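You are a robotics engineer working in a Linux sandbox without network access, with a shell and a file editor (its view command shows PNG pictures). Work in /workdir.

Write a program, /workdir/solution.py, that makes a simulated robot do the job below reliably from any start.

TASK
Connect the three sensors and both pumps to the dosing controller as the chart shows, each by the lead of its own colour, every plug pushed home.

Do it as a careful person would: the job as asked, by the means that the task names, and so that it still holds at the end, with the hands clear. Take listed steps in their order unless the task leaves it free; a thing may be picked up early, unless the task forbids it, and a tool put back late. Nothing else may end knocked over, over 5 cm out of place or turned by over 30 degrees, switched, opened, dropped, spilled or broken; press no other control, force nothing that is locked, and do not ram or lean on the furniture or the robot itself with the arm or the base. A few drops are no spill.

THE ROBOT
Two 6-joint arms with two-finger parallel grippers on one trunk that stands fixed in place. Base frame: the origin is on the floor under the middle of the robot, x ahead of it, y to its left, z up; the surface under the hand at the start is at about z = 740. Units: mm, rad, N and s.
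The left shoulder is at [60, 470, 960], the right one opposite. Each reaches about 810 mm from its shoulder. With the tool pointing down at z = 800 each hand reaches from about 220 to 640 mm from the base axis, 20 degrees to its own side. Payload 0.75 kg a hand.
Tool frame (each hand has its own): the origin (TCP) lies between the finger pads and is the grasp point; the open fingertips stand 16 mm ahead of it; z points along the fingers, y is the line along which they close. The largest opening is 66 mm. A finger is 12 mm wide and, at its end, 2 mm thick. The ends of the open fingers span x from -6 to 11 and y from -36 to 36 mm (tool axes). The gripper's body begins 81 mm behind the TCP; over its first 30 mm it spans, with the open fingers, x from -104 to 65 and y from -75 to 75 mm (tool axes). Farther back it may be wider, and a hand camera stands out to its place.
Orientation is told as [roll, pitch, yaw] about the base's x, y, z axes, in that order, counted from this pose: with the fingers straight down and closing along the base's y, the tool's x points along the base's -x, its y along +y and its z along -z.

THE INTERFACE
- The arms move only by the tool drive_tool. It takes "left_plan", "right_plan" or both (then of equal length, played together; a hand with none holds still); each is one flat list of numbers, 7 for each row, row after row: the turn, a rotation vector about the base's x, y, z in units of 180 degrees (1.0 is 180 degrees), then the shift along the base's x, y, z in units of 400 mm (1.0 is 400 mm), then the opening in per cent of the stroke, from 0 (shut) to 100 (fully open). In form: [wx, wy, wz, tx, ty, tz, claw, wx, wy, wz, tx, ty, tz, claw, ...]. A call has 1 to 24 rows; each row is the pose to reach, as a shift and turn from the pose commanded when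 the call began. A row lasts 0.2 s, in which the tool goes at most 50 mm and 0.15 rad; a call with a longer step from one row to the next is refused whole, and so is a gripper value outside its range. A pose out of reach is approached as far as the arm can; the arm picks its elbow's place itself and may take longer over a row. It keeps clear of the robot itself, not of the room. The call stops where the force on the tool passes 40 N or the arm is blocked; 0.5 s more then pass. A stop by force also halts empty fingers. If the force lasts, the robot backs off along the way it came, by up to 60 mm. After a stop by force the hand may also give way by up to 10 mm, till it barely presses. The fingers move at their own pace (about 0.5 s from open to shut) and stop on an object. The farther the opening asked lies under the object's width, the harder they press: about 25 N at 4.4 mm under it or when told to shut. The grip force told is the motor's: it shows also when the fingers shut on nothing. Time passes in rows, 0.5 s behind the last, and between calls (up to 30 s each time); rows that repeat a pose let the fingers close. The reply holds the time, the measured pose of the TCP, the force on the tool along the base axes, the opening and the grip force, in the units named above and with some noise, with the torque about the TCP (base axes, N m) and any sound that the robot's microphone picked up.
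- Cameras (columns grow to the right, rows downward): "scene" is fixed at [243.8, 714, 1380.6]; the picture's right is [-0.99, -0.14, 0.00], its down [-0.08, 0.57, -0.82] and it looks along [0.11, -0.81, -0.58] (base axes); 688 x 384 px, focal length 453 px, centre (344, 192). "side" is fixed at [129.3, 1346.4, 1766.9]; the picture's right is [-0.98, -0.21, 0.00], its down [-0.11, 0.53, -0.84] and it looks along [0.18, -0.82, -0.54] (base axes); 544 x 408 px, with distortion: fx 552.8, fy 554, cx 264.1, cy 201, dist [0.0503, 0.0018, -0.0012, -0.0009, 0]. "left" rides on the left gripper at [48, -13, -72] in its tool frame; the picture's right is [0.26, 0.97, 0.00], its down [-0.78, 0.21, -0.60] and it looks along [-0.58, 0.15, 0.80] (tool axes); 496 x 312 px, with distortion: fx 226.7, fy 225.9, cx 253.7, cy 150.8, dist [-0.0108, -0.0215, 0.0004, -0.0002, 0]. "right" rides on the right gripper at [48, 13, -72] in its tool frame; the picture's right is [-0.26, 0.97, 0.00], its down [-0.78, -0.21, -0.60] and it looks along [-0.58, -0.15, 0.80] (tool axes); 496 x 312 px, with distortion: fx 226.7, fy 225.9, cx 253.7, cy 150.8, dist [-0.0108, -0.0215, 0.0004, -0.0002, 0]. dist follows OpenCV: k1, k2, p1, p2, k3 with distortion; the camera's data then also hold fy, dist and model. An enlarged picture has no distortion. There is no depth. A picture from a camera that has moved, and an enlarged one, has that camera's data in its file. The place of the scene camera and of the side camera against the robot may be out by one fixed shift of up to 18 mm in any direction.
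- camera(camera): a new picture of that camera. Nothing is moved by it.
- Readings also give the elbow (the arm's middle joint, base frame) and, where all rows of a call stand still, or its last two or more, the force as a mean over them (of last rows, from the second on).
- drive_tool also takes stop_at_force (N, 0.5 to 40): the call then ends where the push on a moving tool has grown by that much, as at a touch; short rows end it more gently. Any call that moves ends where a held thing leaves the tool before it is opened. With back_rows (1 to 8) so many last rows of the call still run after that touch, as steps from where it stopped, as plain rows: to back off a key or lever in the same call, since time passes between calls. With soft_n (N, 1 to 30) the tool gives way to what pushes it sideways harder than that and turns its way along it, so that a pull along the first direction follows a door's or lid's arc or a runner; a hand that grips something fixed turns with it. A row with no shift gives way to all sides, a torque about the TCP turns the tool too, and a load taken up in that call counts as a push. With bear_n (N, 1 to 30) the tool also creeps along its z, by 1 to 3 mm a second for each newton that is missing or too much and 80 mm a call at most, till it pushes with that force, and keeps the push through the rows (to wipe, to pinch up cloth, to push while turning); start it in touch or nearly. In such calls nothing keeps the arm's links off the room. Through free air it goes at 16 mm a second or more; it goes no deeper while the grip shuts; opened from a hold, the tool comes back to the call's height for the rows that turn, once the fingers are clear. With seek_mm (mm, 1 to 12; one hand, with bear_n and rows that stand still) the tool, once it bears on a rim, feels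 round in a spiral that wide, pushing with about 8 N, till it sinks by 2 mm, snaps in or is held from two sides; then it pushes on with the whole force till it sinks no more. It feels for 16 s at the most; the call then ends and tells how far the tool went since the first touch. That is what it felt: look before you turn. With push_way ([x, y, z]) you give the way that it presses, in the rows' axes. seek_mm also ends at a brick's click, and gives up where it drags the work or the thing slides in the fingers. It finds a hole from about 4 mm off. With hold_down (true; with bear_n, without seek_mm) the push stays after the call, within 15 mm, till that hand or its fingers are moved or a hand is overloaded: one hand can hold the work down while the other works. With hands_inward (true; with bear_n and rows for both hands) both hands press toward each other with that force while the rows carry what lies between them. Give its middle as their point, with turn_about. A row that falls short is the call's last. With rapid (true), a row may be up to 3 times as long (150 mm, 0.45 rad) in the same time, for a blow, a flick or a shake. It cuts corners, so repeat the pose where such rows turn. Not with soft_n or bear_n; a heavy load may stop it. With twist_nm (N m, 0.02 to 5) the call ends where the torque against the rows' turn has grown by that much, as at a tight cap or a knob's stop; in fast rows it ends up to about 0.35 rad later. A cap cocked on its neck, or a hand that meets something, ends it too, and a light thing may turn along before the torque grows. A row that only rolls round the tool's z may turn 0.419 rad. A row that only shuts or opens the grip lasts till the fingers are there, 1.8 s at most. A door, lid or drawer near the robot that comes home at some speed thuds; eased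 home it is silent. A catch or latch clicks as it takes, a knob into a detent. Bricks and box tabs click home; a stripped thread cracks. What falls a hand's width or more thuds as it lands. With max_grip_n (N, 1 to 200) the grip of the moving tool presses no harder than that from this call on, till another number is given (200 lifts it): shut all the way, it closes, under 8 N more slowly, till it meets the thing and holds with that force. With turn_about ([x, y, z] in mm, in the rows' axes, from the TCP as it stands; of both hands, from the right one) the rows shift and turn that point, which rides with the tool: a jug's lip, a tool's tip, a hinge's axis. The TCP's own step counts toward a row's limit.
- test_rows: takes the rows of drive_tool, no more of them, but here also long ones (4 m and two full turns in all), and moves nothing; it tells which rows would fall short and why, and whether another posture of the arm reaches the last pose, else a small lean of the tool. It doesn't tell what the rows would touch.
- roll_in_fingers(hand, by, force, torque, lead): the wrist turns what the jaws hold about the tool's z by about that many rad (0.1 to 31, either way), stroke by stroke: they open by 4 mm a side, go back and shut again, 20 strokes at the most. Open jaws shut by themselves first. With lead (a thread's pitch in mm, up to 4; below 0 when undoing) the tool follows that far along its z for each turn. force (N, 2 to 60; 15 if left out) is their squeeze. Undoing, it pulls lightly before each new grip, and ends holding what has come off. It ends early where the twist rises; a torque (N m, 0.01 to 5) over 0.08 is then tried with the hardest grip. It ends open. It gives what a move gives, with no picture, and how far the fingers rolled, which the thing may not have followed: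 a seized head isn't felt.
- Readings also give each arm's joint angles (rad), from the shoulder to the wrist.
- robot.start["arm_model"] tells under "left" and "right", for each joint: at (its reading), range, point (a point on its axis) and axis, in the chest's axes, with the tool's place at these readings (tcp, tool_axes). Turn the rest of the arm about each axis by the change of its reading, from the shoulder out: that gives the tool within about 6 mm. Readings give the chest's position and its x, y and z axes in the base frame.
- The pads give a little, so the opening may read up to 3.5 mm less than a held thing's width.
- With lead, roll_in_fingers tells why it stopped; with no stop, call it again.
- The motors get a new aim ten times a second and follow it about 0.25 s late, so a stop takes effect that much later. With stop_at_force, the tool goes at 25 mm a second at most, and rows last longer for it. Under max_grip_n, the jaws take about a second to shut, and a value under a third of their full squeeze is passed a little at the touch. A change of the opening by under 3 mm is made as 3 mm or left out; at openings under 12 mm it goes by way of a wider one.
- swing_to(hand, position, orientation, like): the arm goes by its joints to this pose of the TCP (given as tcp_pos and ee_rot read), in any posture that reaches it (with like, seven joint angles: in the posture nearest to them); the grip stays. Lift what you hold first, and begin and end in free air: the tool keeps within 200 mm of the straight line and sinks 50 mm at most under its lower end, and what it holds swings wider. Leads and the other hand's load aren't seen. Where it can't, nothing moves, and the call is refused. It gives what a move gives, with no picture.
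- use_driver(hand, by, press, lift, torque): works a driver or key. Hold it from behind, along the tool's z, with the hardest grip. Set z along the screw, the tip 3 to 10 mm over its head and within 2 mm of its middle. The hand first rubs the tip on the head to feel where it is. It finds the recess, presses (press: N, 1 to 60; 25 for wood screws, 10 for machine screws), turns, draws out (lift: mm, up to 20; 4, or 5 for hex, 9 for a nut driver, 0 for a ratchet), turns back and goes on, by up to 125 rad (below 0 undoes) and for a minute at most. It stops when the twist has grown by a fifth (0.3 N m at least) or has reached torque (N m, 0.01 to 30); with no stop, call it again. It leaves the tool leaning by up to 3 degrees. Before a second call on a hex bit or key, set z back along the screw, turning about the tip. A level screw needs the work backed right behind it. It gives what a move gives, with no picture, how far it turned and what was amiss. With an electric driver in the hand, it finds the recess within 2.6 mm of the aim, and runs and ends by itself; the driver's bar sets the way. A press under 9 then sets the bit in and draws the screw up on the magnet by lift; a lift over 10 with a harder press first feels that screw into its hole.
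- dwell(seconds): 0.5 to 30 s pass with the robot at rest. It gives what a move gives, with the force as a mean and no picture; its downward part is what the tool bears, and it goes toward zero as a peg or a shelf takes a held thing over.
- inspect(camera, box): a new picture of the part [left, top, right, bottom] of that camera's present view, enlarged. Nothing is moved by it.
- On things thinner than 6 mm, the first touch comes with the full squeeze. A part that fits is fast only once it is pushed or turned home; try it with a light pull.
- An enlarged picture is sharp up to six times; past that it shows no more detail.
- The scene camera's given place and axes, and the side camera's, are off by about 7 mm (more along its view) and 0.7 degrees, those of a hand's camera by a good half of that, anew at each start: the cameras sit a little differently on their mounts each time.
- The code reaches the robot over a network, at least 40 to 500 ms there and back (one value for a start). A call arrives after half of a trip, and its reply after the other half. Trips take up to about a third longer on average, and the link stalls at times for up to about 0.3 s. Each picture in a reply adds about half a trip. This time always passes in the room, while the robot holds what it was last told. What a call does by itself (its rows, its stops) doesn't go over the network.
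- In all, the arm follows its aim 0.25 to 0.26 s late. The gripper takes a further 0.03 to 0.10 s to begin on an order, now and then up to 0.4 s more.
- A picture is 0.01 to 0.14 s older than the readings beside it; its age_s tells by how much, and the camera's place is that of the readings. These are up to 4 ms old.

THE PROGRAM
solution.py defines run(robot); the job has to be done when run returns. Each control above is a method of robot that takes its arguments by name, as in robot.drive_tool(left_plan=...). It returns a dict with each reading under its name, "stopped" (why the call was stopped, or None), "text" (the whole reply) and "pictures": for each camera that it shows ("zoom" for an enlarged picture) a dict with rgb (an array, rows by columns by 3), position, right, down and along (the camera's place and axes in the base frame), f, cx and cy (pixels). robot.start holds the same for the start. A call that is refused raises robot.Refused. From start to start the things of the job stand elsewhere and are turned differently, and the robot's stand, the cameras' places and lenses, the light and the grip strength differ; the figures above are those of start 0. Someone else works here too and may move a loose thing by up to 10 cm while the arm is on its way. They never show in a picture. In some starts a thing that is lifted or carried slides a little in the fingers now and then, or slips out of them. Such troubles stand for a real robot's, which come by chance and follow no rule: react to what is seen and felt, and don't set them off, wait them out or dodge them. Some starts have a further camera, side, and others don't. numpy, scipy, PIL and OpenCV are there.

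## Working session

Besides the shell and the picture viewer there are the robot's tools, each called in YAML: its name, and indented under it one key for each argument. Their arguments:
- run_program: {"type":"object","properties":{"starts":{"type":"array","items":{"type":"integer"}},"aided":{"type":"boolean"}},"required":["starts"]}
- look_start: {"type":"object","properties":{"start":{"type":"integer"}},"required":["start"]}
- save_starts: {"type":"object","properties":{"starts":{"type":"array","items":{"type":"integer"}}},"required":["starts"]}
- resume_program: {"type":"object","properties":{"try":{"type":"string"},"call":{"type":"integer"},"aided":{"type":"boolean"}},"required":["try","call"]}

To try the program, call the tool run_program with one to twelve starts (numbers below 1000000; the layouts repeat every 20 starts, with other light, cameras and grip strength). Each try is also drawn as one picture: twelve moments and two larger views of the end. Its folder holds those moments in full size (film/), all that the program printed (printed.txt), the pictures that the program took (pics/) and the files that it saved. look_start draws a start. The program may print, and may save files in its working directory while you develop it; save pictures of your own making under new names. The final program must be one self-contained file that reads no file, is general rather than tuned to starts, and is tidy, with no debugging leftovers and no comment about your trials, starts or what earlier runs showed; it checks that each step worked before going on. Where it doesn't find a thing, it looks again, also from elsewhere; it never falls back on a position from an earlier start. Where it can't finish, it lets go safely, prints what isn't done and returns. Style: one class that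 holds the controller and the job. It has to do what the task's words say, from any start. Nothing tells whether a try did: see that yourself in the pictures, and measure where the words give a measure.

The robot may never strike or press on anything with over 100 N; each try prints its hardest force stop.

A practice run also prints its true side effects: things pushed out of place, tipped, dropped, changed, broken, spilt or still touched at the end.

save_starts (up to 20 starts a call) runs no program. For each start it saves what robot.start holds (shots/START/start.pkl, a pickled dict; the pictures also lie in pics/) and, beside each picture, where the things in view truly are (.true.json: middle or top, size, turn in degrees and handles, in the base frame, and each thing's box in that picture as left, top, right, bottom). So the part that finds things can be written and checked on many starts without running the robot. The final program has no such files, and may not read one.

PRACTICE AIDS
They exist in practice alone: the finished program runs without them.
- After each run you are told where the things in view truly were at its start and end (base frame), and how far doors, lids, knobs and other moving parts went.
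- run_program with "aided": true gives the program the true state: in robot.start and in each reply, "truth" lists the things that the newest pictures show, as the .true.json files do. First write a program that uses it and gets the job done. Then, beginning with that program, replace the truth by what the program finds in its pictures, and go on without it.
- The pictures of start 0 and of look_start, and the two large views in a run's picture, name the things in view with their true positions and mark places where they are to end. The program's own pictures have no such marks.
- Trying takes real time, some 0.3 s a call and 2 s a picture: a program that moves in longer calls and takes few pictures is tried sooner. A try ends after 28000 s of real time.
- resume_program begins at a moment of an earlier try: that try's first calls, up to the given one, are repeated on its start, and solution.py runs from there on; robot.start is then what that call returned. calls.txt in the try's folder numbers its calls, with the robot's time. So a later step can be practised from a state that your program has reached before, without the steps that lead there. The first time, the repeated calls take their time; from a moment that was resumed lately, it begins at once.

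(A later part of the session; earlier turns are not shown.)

```bash
cd /workdir; ls; wc -l src/*.py dev/debug.py; cat src/a_head.py
```

```text
__pycache__
dev
pics
runs
shots
solution.py
src
src_v1
src_v2
src_v3
start0
  549 src/a_head.py
  306 src/b_core.py
  703 src/c_job.py
  106 dev/debug.py
 1664 total
"""Connects the three sensors and both pumps to the dosing controller.

The hand cameras are the only eyes.  The row of coloured socket rings serves to find the
devices and to calibrate each arm; plugs are found, on the table and between the fingers, by
fitting their outline.  Poses are 4 x 4 matrices in the base frame; units are mm, rad and N.
"""
import itertools
from collections import Counter
from types import SimpleNamespace as Record

import cv2
import numpy as np

DEG = np.pi / 180
X, Y, Z = np.eye(3)
TABLE = 740.0

# The leads, by the chart: hue, the device that each one serves, and the length of its pins.
HUE = {"blue": 222, "yellow": 46, "green": 139, "purple": 269, "red": 3}
DEVICE = {"blue": "pH sensor", "yellow": "REDOX sensor", "green": "TEMP sensor",
          "purple": "ENZYME pump", "red": "ACID pump"}
PIN = {"blue": 14.0, "yellow": 14.0, "green": 14.0, "purple": 10.0, "red": 10.0}

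# The sockets in the frame of their row (x into the devices, y to the left along the row).
SOCKETS = {("blue", "device"): 315.0, ("yellow", "device"): 252.0, ("green", "device"): 189.0,
           ("blue", "controller"): 90.0, ("yellow", "controller"): 45.0,
           ("green", "controller"): 0.0, ("purple", "controller"): -60.0,
           ("red", "controller"): -110.0, ("purple", "device"): -220.0, ("red", "device"): -315.0}
SOCKET_HEIGHT = 45.0
DEVICE_TOP, ROW_HALF_LENGTH = 80.0, 375.0
CHART_BEHIND, CHART_TOP = 100.0, 230.0
RING_RADIUS, RING_OUTER = 10.2, 12.3

# A plug in its own frame (x toward the pin, origin in the middle of its square body).
HALF_LENGTH, HALF_WIDTH, ROUNDING, BOOT = 14.0, 6.97, 2.95, 10.2
CORD_LENGTH = 460.0
GAP_ALLOWED = 0.9
NARROWEST_GRIP, WIDEST_GRIP = 11.0, 19.2

# The hand in the tool frame.
FINGERS_DOWN = np.diag([-1.0, 1.0, -1.0, 1.0])
STROKE = 66.0
TIP_CORNER = (8.6, 15.5)
WRIST, FULL_STRETCH = 200.0, 603.0
JOINTS = [0, 1, 3, 4, 5, 6]
SIDE = {"left": 1, "right": -1}

# The robot's stand and the feet of its arms, and the distance that the robot keeps from them.
STAND_FRONT, STAND_TOP, KEEP_OFF = 170.0, 820.0, 9.0
FOOT, FOOT_RADIUS, FOOT_TOP = (60.0, 470.0), 100.0, 884.0


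# ---------------------------------------------------------------- geometry

def rotation(vector):
    return cv2.Rodrigues(np.asarray(vector, float).reshape(3, 1))[0]


def rotation_vector(matrix):
    skew = np.array([matrix[2, 1] - matrix[1, 2], matrix[0, 2] - matrix[2, 0],
                     matrix[1, 0] - matrix[0, 1]]) / 2
    sine = np.linalg.norm(skew)
    return skew * np.arctan2(sine, (np.trace(matrix) - 1) / 2) / max(sine, 1e-12)


def pose(position=(0, 0, 0), roll=0.0, pitch=0.0, yaw=0.0):
    result = np.eye(4)
    result[:3, :3] = rotation(Z * yaw) @ rotation(Y * pitch) @ rotation(X * roll)
    result[:3, 3] = position
    return result


def inverse(frame):
    return np.linalg.inv(frame)


def carried(frame, points):
    return np.asarray(points, float) @ frame[:3, :3].T + frame[:3, 3]


def nudged(frame, change):
    """The frame shifted, and turned about its own origin, by six numbers in the outer axes."""
    result = frame.copy()
    result[:3, 3] += change[:3]
    result[:3, :3] = rotation(change[3:]) @ frame[:3, :3]
    return result


def change_between(start, end):
    return np.r_[end[:3, 3] - start[:3, 3], rotation_vector(end[:3, :3] @ start[:3, :3].T)]


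def raised(frame, height):
    return pose(Z * height) @ frame


def heading(frame):
    return np.arctan2(frame[1, 0], frame[0, 0])


def wrapped(angle):
    return (angle + np.pi) % (2 * np.pi) - np.pi


def angle_about(axis, start, end):
    return np.arctan2(np.linalg.det([axis, start, end]), start @ end - (axis @ start) * (axis @ end))


def grid(xs, ys, zs):
    return np.array(list(itertools.product(xs, ys, zs)), float)


def cheapest(choices):
    return min(choices, key=lambda choice: choice[0])


def forward(arm, joints):
    """The tool's pose at these joint angles."""
    chain = np.eye(4)
    for axis, point, turn in zip(arm.axes, arm.points, joints - arm.at):
        link = np.eye(4)
        link[:3, :3] = rotation(axis * turn)
        link[:3, 3] = point - link[:3, :3] @ point
        chain = chain @ link
    return chain @ arm.home


def backward(arm, tool):
    """The joint angles for a pose, in the arm's starting posture; None if out of reach."""
    axes, (_, shoulder, elbow, _, wrist, _) = arm.axes, arm.points
    moved = tool @ inverse(arm.home)
    upper, fore, goal = elbow - shoulder, wrist - elbow, carried(moved, wrist) - shoulder
    cosine = (goal @ goal - upper @ upper - fore @ fore) / (2 * np.sqrt((upper @ upper) * (fore @ fore)))
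    if abs(cosine) > 1:
        return None
    turns = np.zeros(6)
    turns[0] = angle_about(axes[0], wrist - shoulder, goal)
    bend = angle_about(axes[2], upper, fore)
    turns[2] = np.sign(bend) * np.arccos(cosine) - bend
    swing, fold = rotation(axes[0] * turns[0]), rotation(axes[2] * turns[2])
    turns[1] = angle_about(axes[1], upper + fold @ fore, swing.T @ goal)
    rest = (swing @ rotation(axes[1] * turns[1]) @ fold).T @ moved[:3, :3]
    aim = rest @ axes[5]
    bend = angle_about(axes[4], axes[3], axes[5])
    turns[4] = np.sign(bend) * np.arccos(np.clip(aim @ axes[3], -1, 1)) - bend
    nod = rotation(axes[4] * turns[4])
    turns[3] = angle_about(axes[3], nod @ axes[5], aim)
    turns[5] = angle_about(axes[5], axes[4], (rotation(axes[3] * turns[3]) @ nod).T @ rest @ axes[4])
    return wrapped(arm.at + turns)


def hand(position=(0, 0, 0), lean=0.0, tilt=0.0, yaw=0.0):
    """A tool pose with the fingers down, tilted forward, leant sideways and turned (degrees)."""
    return pose(position, roll=lean * DEG, yaw=yaw * DEG) @ pose(pitch=-tilt * DEG) @ FINGERS_DOWN


def grip_on_plug(lean, tilt, shift):
    """The tool's pose in a lying plug's frame, with the fingertips just over the table."""
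    sine, cosine = np.sin(tilt * DEG), np.cos(tilt * DEG)
    height = 16 * cosine + max(8.6 * sine, -4 * sine) + (11 * abs(np.sin(lean * DEG)) - 6) / np.cos(lean * DEG)
    return pose(roll=lean * DEG) @ hand((shift - 2.5 + 2.5 * cosine - 10 * sine, 0, height), tilt=tilt)


def askew(width):
    """By how much a plug's body is rolled out of square with fingers that are this far apart."""
    return np.interp(width, (13.2, 15.2, 15.9), (0, 24, 45)) * DEG


def squeezed(plug, width):
    """How a plug sits, in the tool frame, once the fingers have closed on it to this width."""
    axis = plug[:3, 0] * [1, 0, 1] / np.hypot(plug[0, 0], plug[2, 0])
    held = pose(plug[:3, 3] * [1, 0, 1])
    held[:3, :3] = np.c_[axis, Y, np.cross(axis, Y)]
    return held @ pose(roll=-np.copysign(askew(width), plug[1, 2]))


def hand_points(opening):
    """Points on the surface of the hand, each with the distance that it has to keep from things."""
    fingers = [(x, side * (opening / 2 + np.interp(z, (-81, -45, 15), (34, 26, 2))), z, np.interp(z, (-45, 0), (3, 0)))
               for z in range(15, -76, -9) for side in (1, -1)
               for x in (-5 - 0.22 * (15 - z), 9 + 0.19 * (15 - z))]
    body = np.vstack([grid((-28, 0, 28), np.linspace(-70, 70, 11), (-81, -105)),
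                      grid(np.linspace(-104, -48, 5), (-25, 0, 25), (-97, -130)),
                      grid((40, 63), (-15, 15), (-73, -95)),
                      grid((-40, 40), (-40, 40), (-130, -165, -200))])
    return np.vstack([fingers, np.c_[body, np.full(len(body), 5.0)]])


def stand_gap(points):
    """How far points lie from the robot's stand and the feet of its arms."""
    x, y, z = points.T
    return np.minimum(np.maximum(x - STAND_FRONT, z - STAND_TOP),
                      np.maximum(np.hypot(x - FOOT[0], np.abs(y) - FOOT[1]) - FOOT_RADIUS, z - FOOT_TOP))


def jacobian(function, values, step=1e-5):
    """How the pose that the function gives changes with each of the values."""
    here = function(values)
    return np.array([change_between(here, function(values + d)) / step
                     for d in np.eye(len(values)) * step]).T


# ---------------------------------------------------------------- pictures

def white_of(rgb):
    pixels = rgb.reshape(-1, 3)[::7].astype(float)
    bright = pixels.max(1)
    grey = bright - pixels.min(1) < 0.3 * bright
    return np.median(pixels[grey & (bright >= np.percentile(bright[grey], 55))], 0)


def tint(image, colour):
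    """How much of the colour each white-balanced pixel has, and whether it is of that hue."""
    a = image[..., 0] - (image[..., 1] + image[..., 2]) / 2
    b = 0.866 * (image[..., 1] - image[..., 2])
    cosine, sine = np.cos(HUE[colour] * DEG), np.sin(HUE[colour] * DEG)
    amount = a * cosine + b * sine
    return amount, (np.abs(b * cosine - a * sine) < 0.36 * amount) & (amount > 0.05)


def coloured(image, colour, saturation=0.27):
    amount, of_hue = tint(image, colour)
    return of_hue & (amount > saturation * image.max(-1))


def project(view, points):
    local = (np.asarray(points, float) - view.camera[:3, 3]) @ view.camera[:3, :3]
    return view.centre + view.f * local[..., :2] / np.maximum(local[..., 2:], 1.0)


def rays(view, pixels):
    """Directions through the pixels, scaled to unit depth."""
    flat = (np.asarray(pixels, float) - view.centre) / view.f
    return flat @ view.camera[:3, :2].T + view.camera[:3, 2]


def scale_at(view, point):
    """Pixels to a millimetre."""
    return view.f / max((point - view.camera[:3, 3]) @ view.camera[:3, 2], 1.0)


def in_picture(view, pixels, margin=2):
    size = np.array(view.image.shape[1::-1])
    return np.all((pixels >= margin) & (pixels < size - 1 - margin), axis=-1)


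def sampled(image, pixels):
    pixels = np.clip(pixels, -1e4, 1e4).astype(np.float32)
    return cv2.remap(image, pixels[..., 0], pixels[..., 1], cv2.INTER_LINEAR,
                     borderMode=cv2.BORDER_REPLICATE)


def edge_slopes(view, points, normals, pivot):
    """How far points move along their picture normals as they are shifted or turned about a pivot."""
    offsets = points - view.camera[:3, 3]
    depth = (offsets @ view.camera[:3, 2])[:, None]
    across = normals @ view.camera[:3, :2].T
    slope = view.f / depth * (across - (across * offsets).sum(1, keepdims=True) / depth * view.camera[:3, 2])
    return np.c_[slope, np.cross(points - pivot, slope)]


def robust_step(slopes, errors, information, drift, tolerance, noise):
    """The change that best explains the errors, given a prior; far outliers count for little."""
    step = np.zeros(len(drift))
    for width in np.array([4, 2, 1, 1]) * tolerance:
        weights = 1 / (1 + ((errors - slopes @ step) / width) ** 2) ** 2 / noise ** 2
        total = slopes.T @ (slopes * weights[:, None]) + information
        step = np.linalg.solve(total, slopes.T @ (weights * errors) - information @ drift)
    return step, total


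def whole_rings(view):
    """Coloured rings with a dark middle, as (colour, pixel, place judged from the size)."""
    found = []
    for colour in HUE:
        mask = coloured(view.image, colour, 0.25).astype(np.uint8)
        contours, tree = cv2.findContours(mask, cv2.RETR_CCOMP, cv2.CHAIN_APPROX_NONE)
        for index, hole in enumerate(contours):
            if tree[0, index, 3] < 0 or len(hole) < 10:
                continue
            rim = contours[tree[0, index, 3]]
            area = cv2.contourArea(rim)
            pixel, diameters, _ = cv2.fitEllipse(rim)
            if (min(diameters) < 7 or not 0.15 < cv2.contourArea(hole) / area < 0.8
                    or abs(np.pi * diameters[0] * diameters[1] / 4 / area - 1) > 0.06
                    or sampled(view.image, np.array([[pixel]])).mean() > 0.6):
                continue
            depth = 2 * RING_OUTER * view.f / max(diameters)
            found.append((colour, np.array(pixel), view.camera[:3, 3] + rays(view, pixel) * depth))
    return found


def ring_arcs(view, colour, socket, reach):
    """Where the middle of a ring's band is seen: (points of the ring, picture normals, pixels)."""
    angles = np.linspace(0, 2 * np.pi, 48, endpoint=False)
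    spokes = np.c_[0 * angles, np.cos(angles), np.sin(angles)]
    step = 0.125
    radii = RING_RADIUS + np.arange(-reach - 3, reach + 3, step)
    pixels = project(view, carried(socket, spokes[:, None] * radii[None, :, None]))
    profiles = sampled(view.image, pixels)
    amounts, good = tint(profiles, colour)[0], coloured(profiles, colour, 0.2)
    near = np.abs(radii - RING_RADIUS) < reach
    hits = []
    for spoke, amount, usable in zip(spokes, amounts, good & near & in_picture(view, pixels).all(1)[:, None]):
        if not usable.any():
            continue
        peak = np.argmax(amount * usable)
        low = np.nonzero(amount < amount[peak] / 2)[0]
        if not (low < peak).any() or not (low > peak).any():
            continue
        first, last = low[low < peak][-1], low[low > peak][0]
        inner = radii[first] + step * (amount[peak] / 2 - amount[first]) / (amount[first + 1] - amount[first])
        outer = radii[last] - step * (amount[peak] / 2 - amount[last]) / (amount[last - 1] - amount[last])
        if 2.6 < outer - inner < 4.4 + 2.5 / scale_at(view, socket[:3, 3]):
            hits.append(np.r_[spoke, (inner + outer) / 2])
    if len(hits) < 6:
        return np.zeros((0, 3)), np.zeros((0, 2)), np.zeros((0, 2))
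    spokes, radii = np.array(hits)[:, :3], np.array(hits)[:, 3:]
    points = carried(socket, spokes * RING_RADIUS)
    along = project(view, carried(socket, spokes * RING_RADIUS + 0.1 * np.cross(X, spokes))) - project(view, points)
    normals = along[:, ::-1] * [1, -1] / np.linalg.norm(along, axis=1, keepdims=True)
    return points, normals, project(view, carried(socket, spokes * radii))


def plug_parts():
    """Surface points of a plug's convex parts: body, boot and the start of the cord."""
    a, b = np.meshgrid(*[np.linspace(0, np.pi / 2, 6)] * 2)
    corner = np.stack([np.cos(a) * np.cos(b), np.sin(a) * np.cos(b), np.sin(b)], -1).reshape(-1, 3)
    corner = (corner - 1) * ROUNDING + [HALF_LENGTH, HALF_WIDTH, HALF_WIDTH]
    angles = np.linspace(0, 2 * np.pi, 24, endpoint=False)

    def circle(behind, radius):
        return np.c_[0 * angles - HALF_LENGTH - behind, radius * np.cos(angles), radius * np.sin(angles)]

    return [np.vstack([corner * signs for signs in grid(*[(1, -1)] * 3)]),
            np.vstack([circle(0, 4.45), circle(BOOT, 2.9)]),
            np.vstack([circle(BOOT, 2.0), circle(BOOT + 8, 2.4)])]


PLUG_PARTS = plug_parts()


def plug_outline(view, plug, count=70):
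    """Points on the outline of a plug's body and boot, and their outward picture normals."""
    pixels = [project(view, carried(plug, part)).astype(np.float32) for part in PLUG_PARTS]
    hulls = [cv2.convexHull(p, returnPoints=False)[:, 0] for p in pixels]
    polygons = [p[hull] for p, hull in zip(pixels, hulls)]
    step = max(cv2.arcLength(polygons[0], True) / count, 0.05)
    points, normals = [], []
    for part in (0, 1):
        corners = PLUG_PARTS[part][hulls[part]]
        sides = np.roll(polygons[part], -1, 0) - polygons[part]
        lengths = np.linalg.norm(sides, axis=1) + 1e-9
        ends = np.cumsum(lengths)
        marks = np.arange(step / 2, ends[-1], step)
        side = np.searchsorted(ends, marks)
        share = (1 - (ends[side] - marks) / lengths[side])[:, None]
        free = np.array([all(cv2.pointPolygonTest(polygons[other], (float(u), float(v)), True) < -step / 2
                             for other in range(3) if other != part)
                         for u, v in polygons[part][side] + sides[side] * share], bool)
        points.append((corners[side] * (1 - share) + np.roll(corners, -1, 0)[side] * share)[free])
        normals.append((sides[side, ::-1] * [1, -1] / lengths[side, None])[free])
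    return carried(plug, np.vstack(points)), np.vstack(normals)


def colour_edges(view, colour, pixels, normals, reach):
    """How far along each normal the colour ends, and whether such an edge is there."""
    half = 5
    offsets = np.arange(-2 * reach - half - 2, 2 * reach + half + 3) / 2
    profiles = sampled(view.image, pixels[:, None] + normals[:, None] * offsets[None, :, None])
    inside = coloured(profiles, colour)
    ends = (inside[:, :-1] & ~inside[:, 1:])[:, half:-half]
    end = np.where(ends, np.abs(offsets[half:-half - 1]), 1e9).argmin(1)
    rows = np.arange(len(pixels))
    window = profiles[rows[:, None], end[:, None] + np.arange(2 * half + 2)]
    contrast = window[:, 0] - window[:, -1]
    axis = contrast - 0.75 * contrast.mean(1, keepdims=True)
    shares = ((window - window[:, -1:]) * axis[:, None]).sum(2) / np.maximum((contrast * axis).sum(1), 1e-6)[:, None]
    found = offsets[end] + (np.clip(shares, 0, 1).sum(1) - 0.5) / 2
    valid = (ends[rows, end] & inside[rows, end] & ~inside[rows, end + 2 * half + 1]
             & in_picture(view, pixels + normals * found[:, None]))
    return found, valid


def sharp_edges(view, colour, pixels, normals, reach):
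    """How far along each normal the sharpest edge lies, and whether it has the colour inside it."""
    offsets = np.arange(-2 * reach - 3, 2 * reach + 4) / 2
    lines = pixels[:, None] + normals[:, None] * offsets[None, :, None]
    along = (normals[:, ::-1] * [1, -1])[:, None]
    profiles = np.mean([sampled(view.image, lines + along * shift) for shift in (-1, 0, 1)], axis=0)
    levels = np.sqrt(profiles)
    change = np.linalg.norm(levels[:, 4:] - levels[:, :-4], axis=2)
    peak = np.argmax(change[:, 1:-1] * np.exp(-0.5 * (offsets[3:-3] / reach) ** 2), axis=1) + 1
    rows = np.arange(len(pixels))
    before, top, after = (change[rows, peak + shift] for shift in (-1, 0, 1))
    found = offsets[peak + 2] + np.clip((after - before) / np.maximum(4 * top - 2 * (before + after), 1e-6), -1, 1) / 2
    edges = pixels + normals * found[:, None]
    inside = coloured(sampled(view.image, (edges - 4 * normals)[None])[0], colour)
    return found, inside & (top > 0.06) & in_picture(view, edges)


def fit_plug(view, colour, guess, spread, fine_edges=sharp_edges):
    """A plug's pose from its outline, and the share of the outline that agrees with it.

    The spread tells how far it may be from the guess, along and about its own axes.
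    """
    axes = np.kron(np.eye(2), guess[:3, :3])
    information = axes @ np.diag(np.array(spread, float) ** -2) @ axes.T
    plug = guess
    for reach in (5, 3, 2, 1.2, 0.8, 0.6, 0.4):
        scale = scale_at(view, plug[:3, 3])
        if not 0.2 < scale < 25:
            return guess, 0.0
        points, normals = plug_outline(view, plug)
        edges = fine_edges if reach < 1.5 and scale > 3 else colour_edges
        errors, valid = edges(view, colour, project(view, points), normals, max(2, int(reach * scale + 1)))
        slopes = edge_slopes(view, points, normals, plug[:3, 3])
        tolerance = max(0.5, reach * scale / 4)
        step, _ = robust_step(slopes[valid], errors[valid], information, change_between(guess, plug),
                              tolerance, 2 * tolerance)
        plug = nudged(plug, step)
    return plug, np.mean(valid & (np.abs(errors - slopes @ step) < max(0.8, 0.2 * scale)))


def outline_match(view, mask, plug, shifts, band=1.8):
    """For each shift of a plug, the share of its outline with colour inside and none outside."""
    points, normals = plug_outline(view, plug, 30)
    pixels = project(view, points[None] + shifts[:, None])
    normals = normals * band * scale_at(view, plug[:3, 3])
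    return np.mean(sampled(mask, pixels - normals) * (1 - sampled(mask, pixels + normals)), axis=1)


def right_way_round(view, mask, plug):
    """From 1, where there is colour behind a plug's body and none before it, to -1 for the reverse."""
    boot, pin = (project(view, carried(plug, np.outer(way * np.arange(19, 30), X))) for way in (-1, 1))
    return np.mean(sampled(mask, boot[None])) - np.mean(sampled(mask, pin[None]))


def plug_near(view, colour, mask, place):
    """The plug that best fits the colour round a place on the table: (score, pose, quality)."""
    def fitted(guess, slack):
        plug, quality = fit_plug(view, colour, guess, (8, 8, 3, slack, slack, 0.3), colour_edges)
        return quality + 0.15 * right_way_round(view, mask, plug) - slack / 2, plug, quality

    guesses = []
    for yaw in np.arange(24) * 15 * DEG:
        shifts = grid((-6, -3, 0, 3, 6), (-2, 0, 2), (0,)) @ rotation(Z * yaw).T
        match = outline_match(view, mask, pose(place, yaw=yaw), shifts)
        guesses.append((match.max(), yaw, place + shifts[match.argmax()]))
    guesses.sort(key=lambda guess: -guess[0])
    opposite = next(g for g in guesses if abs(wrapped(g[1] - guesses[0][1])) > 100 * DEG)
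    fits = [fitted(pose(at, yaw=yaw), 0.08) for match, yaw, at in (guesses[0], opposite) if match > 0.35]
    if fits and max(fit[2] for fit in fits) < 0.8 and scale_at(view, place) > 1.2:
        for _, flat, _ in list(fits):
            sight = (view.camera[:3, 3] - flat[:3, 3]) / (view.camera[2, 3] - flat[2, 3])
            fits += [fitted(pose(flat[:3, 3] + sight * (place[2] + 14 * pitch - flat[2, 3]), roll, pitch, heading(flat)), 0.25)
                     for roll in (0.35, -0.35) for pitch in (0, 0.45)]
    return max(fits, key=lambda fit: fit[0], default=(0, None, 0))


def lying_plugs(view, colour, wanted):
    """The plugs of a colour that lie on the table at places that `wanted` accepts."""
    mask = coloured(view.image, colour, 0.3)
    thickness = cv2.distanceTransform(mask.astype(np.uint8), cv2.DIST_L2, 5)
    rows, columns = np.nonzero((thickness >= cv2.dilate(thickness, np.ones((5, 5)))) & (thickness > 2))
    directions = rays(view, np.c_[columns, rows])
    depths = (TABLE + 7 - view.camera[2, 3]) / np.minimum(directions[:, 2], -0.05)
    places = view.camera[:3, 3] + directions * depths[:, None]
    radii = (thickness[rows, columns] - 0.5) * depths / view.f
    mask, tried, found = mask.astype(np.float32), [], []
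    for index in np.argsort(-radii):
        place = places[index]
        if (4.3 < radii[index] < 15 and directions[index, 2] < -0.25 and wanted(place)
                and all(np.linalg.norm(place - other) > 14 for other in tried)):
            tried.append(place)
    for _, plug, quality in sorted((plug_near(view, colour, mask, place) for place in tried), key=lambda fit: -fit[0]):
        if quality > 0.45 and all(np.linalg.norm(plug[:3, 3] - other.pose[:3, 3]) > 12 for other in found):
            found.append(Record(colour=colour, pose=plug, quality=quality))
    return found


def cord_behind(view, plug):
    """Poses along the cord of a lying plug, 8 mm apart, as far as it can be followed."""
    mask = coloured(view.image, plug.colour).astype(np.float32)
    place = np.r_[carried(plug.pose, -X * (HALF_LENGTH + BOOT))[:2], TABLE + 3]
    course, turns, trail = heading(plug.pose), np.arange(-45, 46, 5) * DEG, []
    for _ in range(40):
        ways = -np.c_[np.cos(course + turns), np.sin(course + turns), 0 * turns]
        pixels = project(view, place + ways[:, None] * np.arange(2, 17, 2)[:, None])
        cover = (sampled(mask, pixels) * in_picture(view, pixels)).mean(1)
        best = np.argmax(cover - 0.1 * np.abs(turns))
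        if cover[best] < 0.35:
            break
        course, place = course + turns[best], place + 8 * ways[best]
        trail.append(pose(place, yaw=course))
    return trail


def cords_in(view):
    """A mask of all that has the colour of a lead."""
    return np.any([coloured(view.image, colour, 0.35) for colour in HUE], axis=0).astype(np.float32)


def note_room(view, cords, plug):
    """Notes whether another lead covers a lying plug, and where the fingers fit best beside it."""
    def pixels(points):
        return project(view, carried(plug.pose, points))

    top = sampled(view.image, pixels(grid(range(-12, 12), (-2, 0, 2), (HALF_WIDTH,)))[None])
    plug.covered = tint(top, plug.colour)[1].mean() < 0.88
    own = np.zeros(cords.shape, np.uint8)
    for part in PLUG_PARTS:
        cv2.fillConvexPoly(own, cv2.convexHull(pixels(part).round().astype(np.int32)), 1)
    own = cv2.dilate(own, np.ones((3, 3)), iterations=int(1 + 0.5 * scale_at(view, plug.pose[:3, 3])))
    sides = np.arange(7.5, 24, 1.5)
    points = grid(np.arange(-18, 19, 1.5), np.r_[-sides, sides], (-4,))
    taken = sampled(cords * (1 - own), pixels(points)[None])[0]
    choices = []
    for shift, opening in itertools.product((0, -3, -6, 3), (28, 24, 21)):
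        swept = (np.clip((9 - np.abs(points[:, 0] - shift)) / 3, 0, 1)
                 * np.clip((opening / 2 + 6 - np.abs(points[:, 1])) / 3, 0, 1))
        choices.append((taken @ swept / 25 + abs(shift) / 30 + (28 - opening) / 50, shift, opening))
    plug.crowding, plug.shift, plug.opening = min(choices)


def other_lead_caught(view, colour, held, width):
    """Whether the cord of another lead runs between the fingers, over the plug that they hold."""
    points = carried(squeezed(held, 0), grid(range(-10, 13), np.linspace(-width / 2, width / 2, 9), (0,)))
    between = sampled(view.image, project(view, carried(view.tool, points - 5 * Z))[None])
    return np.any([coloured(between, other, 0.35) for other in HUE if other != colour], axis=0).mean() > 0.08


def fingertip_rays(views):
    """Directions, in the camera's axes, to the corners of both fingertips, which stay dark in all views."""
    dark = np.all([(v.image.max(2) < 0.55) & (np.ptp(v.image, axis=2) < 0.13) for v in views], axis=0)
    dark = cv2.morphologyEx(dark.astype(np.uint8), cv2.MORPH_OPEN,
                            cv2.getStructuringElement(cv2.MORPH_ELLIPSE, (5, 5)))
    labels = cv2.connectedComponents(dark)[1]
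    view, corners = views[0], []
    for side, border in ((-1, labels[:, :5]), (1, labels[:, -5:])):
        if not border.any():
            return None
        rows, columns = np.nonzero(labels == np.bincount(border[border > 0]).argmax())
        x, y, z = (rays(view, np.c_[columns, rows]) @ view.tool[:3, :3]).T
        best = np.argmax(np.arctan2(x, z) - 0.5 * side * y / np.hypot(x, z))
        corners.append(np.array([x[best], y[best], z[best]]))
    return corners
```

```bash
cd /workdir; cat src/b_core.py
```

```text
class Wiring:
    """The controller of both arms, and the job."""

    # Unknowns of one arm: joint offsets, joint sag, the camera's shift and turn on its mount.
    ARM_SPREAD = np.r_[np.array([1.2, 1, 1, 2, 2, 2, 0.01, 0.5, 0.5, 0.7, 0.7, 0.01]) * DEG,
                       [5.0] * 3, [0.4 * DEG] * 3]
    ROW_SPREAD = np.array([100, 100, 1.5, 8 * DEG])
    VIEW_SPREAD = np.r_[[0.8] * 3, [0.2 * DEG] * 3]
    # The joints: half the band in which friction holds them, and their stiffness (N mm / rad).
    FRICTION = np.array([5, 14, 9, 7, 6, 9]) * 1e-3
    STIFFNESS = np.array([270, 450, 410, 80, 140, 36]) * 1e3

    def __init__(self, robot):
        self.robot = robot
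        self.reply = robot.start
        self.arms = {name: self.new_arm(name, index) for index, name in enumerate(SIDE)}
        self.unknowns = np.zeros(40)
        self.covariance = np.diag(np.r_[self.ARM_SPREAD, self.ARM_SPREAD, self.ROW_SPREAD] ** 2)
        self.row_found = False
        self.plugged = {}
        self.loose = []
        self.table_views = []
        self.vain_searches = self.jolts = 0
        self.setbacks, self.snags, self.tugs = Counter(), Counter(), Counter()
        self.failed_grips = []

    def new_arm(self, name, index):
        start = self.robot.start
        model, chest = start["arm_model"][name], np.array(start["chest position"])
        axes = np.array(model["axis"], float)[JOINTS]
        lowest, highest = np.array(model["range"])[JOINTS].T
        home = pose(chest + model["tcp"])
        left, _, right = np.linalg.svd(np.array(model["tool_axes"]).T)
        home[:3, :3] = left @ right
        arm = Record(name=name, side=SIDE[name], slots=slice(18 * index, 18 * index + 18), home=home,
                     at=np.array(model["at"])[JOINTS], middle=(highest + lowest) / 2, travel=(highest - lowest) / 2,
                     points=np.array(model["point"])[JOINTS] + chest,
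                     axes=axes / np.linalg.norm(axes, axis=1, keepdims=True),
                     white=white_of(start["pictures"][name]["rgb"]),
                     opening=STROKE, working=True, held=None)
        arm.mount = inverse(self.read_pose(arm)) @ self.camera_pose(start["pictures"][name])
        arm.joints = backward(arm, self.read_pose(arm))
        arm.command = arm.joints.copy()
        arm.lag = np.c_[np.zeros(6), self.FRICTION]
        arm.lag_covariance = np.array([np.diag([0.02, 0.5 * f]) ** 2 for f in self.FRICTION])
        return arm

    # ------------------------------------------------------------ where things truly are

    def read_pose(self, arm):
        return pose(self.reply[arm.name + "_tcp_pos"], *self.reply[arm.name + "_ee_rot"]) @ FINGERS_DOWN

    def width(self, arm):
        return self.reply[arm.name + "_grip_width"]

    def force(self, arm):
        return np.array(self.reply[arm.name + "_ft_force"])

    @staticmethod
    def camera_pose(picture):
        camera = pose(picture["position"])
        left, _, right = np.linalg.svd(np.c_[picture["right"], picture["down"], picture["along"]])
        camera[:3, :3] = left @ right
        return camera

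    def load(self, arm, joints):
        """The lever of the hand's weight about each joint, in half metres."""
        weight = pose((0, 0, -130))
        return -jacobian(lambda q: forward(arm, q) @ weight, joints)[2] / 500

    def joint_errors(self, arm, load, unknowns):
        own = unknowns[arm.slots]
        return own[:6] + own[6:12] * load

    def true_tool(self, arm, joints=None):
        joints = arm.joints if joints is None else joints
        return forward(arm, joints + self.joint_errors(arm, self.load(arm, joints), self.unknowns))

    def joints_for(self, arm, tool):
        """What the joints read when the tool is truly at this pose."""
        joints = backward(arm, tool)
        if joints is None:
            raise RuntimeError("a pose is out of reach")
        return joints - self.joint_errors(arm, self.load(arm, joints), self.unknowns)

    def true_mount(self, arm, unknowns):
        return nudged(arm.mount, unknowns[arm.slots][12:])

    def row(self, unknowns=None):
        x, y, z, yaw = (self.unknowns if unknowns is None else unknowns)[36:40]
        return pose((x, y, TABLE + SOCKET_HEIGHT + z), yaw=yaw)

    def socket(self, key):
        return self.row() @ pose(Y * SOCKETS[key])

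    def look(self, arm, box=None):
        """A picture from a hand's camera, of the whole view or of a box in it."""
        height, width = self.robot.start["pictures"][arm.name]["rgb"].shape[:2]
        box = [0, 0, width, height] if box is None else box
        picture = self.robot.inspect(camera=arm.name, box=[float(edge) for edge in box])["pictures"]["zoom"]
        joints = backward(arm, self.camera_pose(picture) @ inverse(arm.mount))
        view = Record(arm=arm, image=(picture["rgb"] / arm.white).astype(np.float32), f=picture["f"],
                      centre=np.array([picture["cx"], picture["cy"]]),
                      joints=arm.joints if joints is None else joints)
        self.place_view(view, self.true_tool(arm, view.joints))
        return view

    def place_view(self, view, tool):
        view.tool = tool
        view.camera = tool @ self.true_mount(view.arm, self.unknowns)

    def look_at(self, arm, point, zoom):
        """An enlarged picture round a point that is given in the tool frame."""
        start = self.robot.start["pictures"][arm.name]
        size = np.array(start["rgb"].shape[1::-1], float)
        lens = Record(camera=self.true_mount(arm, self.unknowns), f=start["f"],
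                      centre=np.array([start["cx"], start["cy"]]))
        corner = np.clip(project(lens, point) - size / zoom / 2, 0, size - size / zoom)
        return self.look(arm, np.r_[corner, corner + size / zoom])

    def calibrate_mount(self, arm, views):
        """Finds where the camera sits on the hand from where it sees the open fingertips."""
        corners = fingertip_rays(views)
        if corners is None:
            return False
        width = self.width(arm)
        slopes, errors = [], []
        for side, ray in zip((-1, 1), corners):
            across = np.linalg.svd(ray[None])[2][1:]
            slopes.append(across)
            errors.append(across @ ([TIP_CORNER[0], side * width / 2, TIP_CORNER[1]] - arm.mount[:3, 3]))
        slopes, errors = np.vstack(slopes), np.concatenate(errors)
        shift = np.linalg.lstsq(slopes, errors, rcond=None)[0]
        if np.abs(slopes @ shift - errors).max() > 1.0 or np.linalg.norm(shift) > 20:
            return False
        slots = np.arange(12, 15) + arm.slots.start
        self.unknowns[slots] = shift
        self.covariance[slots, slots] = 0.7 ** 2
        return True

    def match_rings(self, view):
        """Whole rings in the view, as (socket, pixel); the first time, this also places the row."""
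        rings = [ring for ring in whole_rings(view) if abs(ring[2][2] - TABLE - SOCKET_HEIGHT) < 40]

        def matches(row, gate):
            pairs = {}
            for (colour, pixel, place), key in itertools.product(rings, SOCKETS):
                gap = np.linalg.norm(carried(row, Y * SOCKETS[key]) - place)
                if key[0] == colour and gap < pairs.get(key, (gate,))[0]:
                    pairs[key] = (gap, pixel)
            return pairs

        if self.row_found:
            return {key: pixel for key, (_, pixel) in matches(self.row(), 45).items()}
        best = (0, None, {})
        for (colour, _, place), key, yaw in itertools.product(rings, SOCKETS, np.arange(-30, 31, 3) * DEG):
            if key[0] == colour:
                row = pose(place, yaw=yaw) @ pose(-Y * SOCKETS[key])
                pairs = matches(row, 22)
                score = sum(1 - gap / 44 for gap, _ in pairs.values())
                if score > best[0]:
                    best = (score, row, pairs)
        _, row, pairs = best
        if len(pairs) < 4:
            return {}
        self.unknowns[[36, 37, 39]] = row[0, 3], row[1, 3], heading(row)
        self.row_found = True
        return {key: pixel for key, (_, pixel) in pairs.items()}

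    def sight_rings(self, view, rough=False, learn=True):
        """Fits the view to the socket rings in it, and tells how many points of each it saw.

        With learn, the arm's calibration and the place of the row are updated as well.
        """
        centres = self.match_rings(view) if rough else {}
        if not self.row_found or (rough and not centres):
            return {}
        arm, load = view.arm, self.load(view.arm, view.joints)

        def camera_in_row(state):
            tool = forward(arm, view.joints + self.joint_errors(arm, load, state))
            return nudged(inverse(self.row(state)) @ tool @ self.true_mount(arm, state), state[40:])

        prior = np.r_[self.unknowns, np.zeros(6)]
        information = np.diag(np.r_[np.zeros(40), self.VIEW_SPREAD ** -2])
        information[:40, :40] = np.linalg.inv(self.covariance)
        state, seen, total = prior.copy(), {}, information
        chain = jacobian(camera_in_row, state)
        local = Record(**vars(view))
        for reach in [0, 0] * rough + [4.0, 2.0, 1.2]:
            local.camera = camera_in_row(state)
            if reach:
                sockets = {key: pose(Y * y) for key, y in SOCKETS.items()
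                           if in_picture(local, project(local, Y * y), -60) and scale_at(local, Y * y) > 0.7}
                arcs = {key: ring_arcs(local, key[0], socket, reach) for key, socket in sockets.items()}
            else:
                arcs = {key: (np.tile(Y * SOCKETS[key], (2, 1)), np.eye(2), np.tile(pixel, (2, 1)))
                        for key, pixel in centres.items()}
            seen = {key: len(arc[0]) for key, arc in arcs.items() if len(arc[0])}
            if not seen:
                return {}
            points, normals, pixels = (np.vstack(part) for part in zip(*arcs.values()))
            errors = ((pixels - project(local, points)) * normals).sum(1)
            slopes = -edge_slopes(local, points, normals, local.camera[:3, 3]) @ chain
            scale = scale_at(local, points.mean(0))
            tolerance = max(0.6, reach * scale / 4) if reach else 30.0
            step, total = robust_step(slopes, errors, information, state - prior, tolerance, 0.6 + 0.15 * scale)
            state += step
        if np.median(np.abs(errors - slopes @ step)) > 0.4 + 0.15 * scale:
            return {}
        if learn:
            self.unknowns, self.covariance = state[:40], np.linalg.inv(total)[:40, :40]
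        self.place_view(view, self.row() @ camera_in_row(state) @ inverse(self.true_mount(arm, self.unknowns)))
        return seen

    # ------------------------------------------------------------ moving

    def drive(self, arm, path):
        """Sends commanded poses as rows of one call; tells whether the arm followed them to the end."""
        start = forward(arm, arm.command)
        rows = []
        for tool in path:
            change = change_between(start, tool)
            rows += [*change[3:] / np.pi, *change[:3] / 400, 100 * arm.opening / STROKE]
        self.reply = self.robot.drive_tool(**{arm.name + "_plan": [float(x) for x in rows]})
        joints = backward(arm, self.read_pose(arm))
        arm.joints = np.array(self.reply[arm.name + "_joint angles"])[JOINTS] if joints is None else joints
        command = backward(arm, path[-1])
        astray = np.linalg.norm(change_between(path[-1], self.read_pose(arm)) * [1, 1, 1, 200, 200, 200]) > 80
        followed = not (astray or self.reply["stopped"])
        if not followed or command is None:
            command = arm.joints + arm.lag[:, 0]
            arm.lag_covariance[:, 0, 0] += 0.02 ** 2
        arm.command = command
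        return followed

    @staticmethod
    def path_between(arm, first, last, stride):
        """Poses on a straight line between two postures; the tool turns as the joints would turn it."""
        start, end = forward(arm, first), forward(arm, last)
        count = max(1, int(np.ceil(np.linalg.norm(end[:3, 3] - start[:3, 3]) / stride)))
        while True:
            shares = np.arange(1, count + 1)[:, None] / count
            path = [forward(arm, joints) for joints in first + (last - first) * shares]
            for tool, position in zip(path, start[:3, 3] + (end[:3, 3] - start[:3, 3]) * shares):
                wrist = position - tool[:3, 2] * WRIST - arm.points[1]
                tool[:3, 3] = position - wrist * max(0, 1 - FULL_STRETCH / np.linalg.norm(wrist))
            steps = np.array([change_between(a, b) for a, b in zip([start] + path, path)])
            if np.linalg.norm(steps[:, 3:], axis=1).max() < 0.13 and np.linalg.norm(steps[:, :3], axis=1).max() < 48:
                return path
            count += 1 + count // 8

    def learn_lag(self, arm, before, asked):
        """Updates, for each joint, the middle and the width of the band in which friction holds it."""
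        moved, lag = arm.joints - before, arm.command - arm.joints
        distance = np.linalg.norm(moved)
        for joint in range(6):
            arm.lag_covariance[joint] += np.diag([(0.001 + 0.015 * distance) ** 2, (0.0003 + 0.002 * distance) ** 2])
            slope = np.array([1.0, np.sign(asked[joint])])
            surprise = lag[joint] - slope @ arm.lag[joint]
            if slope[1] and (moved[joint] * slope[1] > 0.003 or surprise * slope[1] > 0):
                spread = arm.lag_covariance[joint] @ slope
                gain = spread / (slope @ spread + 0.001 ** 2)
                arm.lag[joint] += gain * surprise
                arm.lag_covariance[joint] -= np.outer(gain, spread)
        arm.lag[:, 1] = np.clip(arm.lag[:, 1], 0.2 * self.FRICTION, 3 * self.FRICTION)

    def command_for(self, arm, joints, start):
        """The command that brings the joints to these angles against their friction."""
        asked = joints - start
        asked[np.abs(asked) < 0.0007] = 0
        middle, width = arm.lag.T
        resting = np.clip(arm.command, joints + middle - 0.6 * width, joints + middle + 0.6 * width)
        return np.where(asked == 0, resting, joints + middle + np.sign(asked) * width), asked

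    def move(self, arm, tool, stride=35.0, via=()):
        """Takes the tool to a true pose in one go, through free air."""
        before = arm.joints
        postures = [before] + [self.joints_for(arm, waypoint) for waypoint in via]
        command, asked = self.command_for(arm, self.joints_for(arm, tool), postures[-1])
        commands = [arm.command] + [joints + arm.lag[:, 0] for joints in postures[1:]] + [command]
        path = [row for first, last in zip(commands, commands[1:])
                for row in self.path_between(arm, first, last, stride)]
        path.append(path[-1])
        for first in range(0, len(path), 21):
            if not self.drive(arm, path[first:first + 21]):
                self.jolts += 1
                raise RuntimeError(self.reply["stopped"] or "the arm did not get there")
        if not via:
            self.learn_lag(arm, before, asked)

    def miss(self, arm, tool):
        return tool[:3, 3] - self.true_tool(arm)[:3, 3]

    def servo(self, arm, tool, tolerance, stride=35.0, tries=4):
        """Moves to a true pose, and again until the tool is within the tolerance of it."""
        for _ in range(tries):
            self.move(arm, tool, stride)
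            if np.linalg.norm(self.miss(arm, tool)) < tolerance:
                break

    def set_opening(self, arm, opening):
        arm.opening = opening
        self.drive(arm, [forward(arm, arm.command)] * 3)
        return self.width(arm)
```

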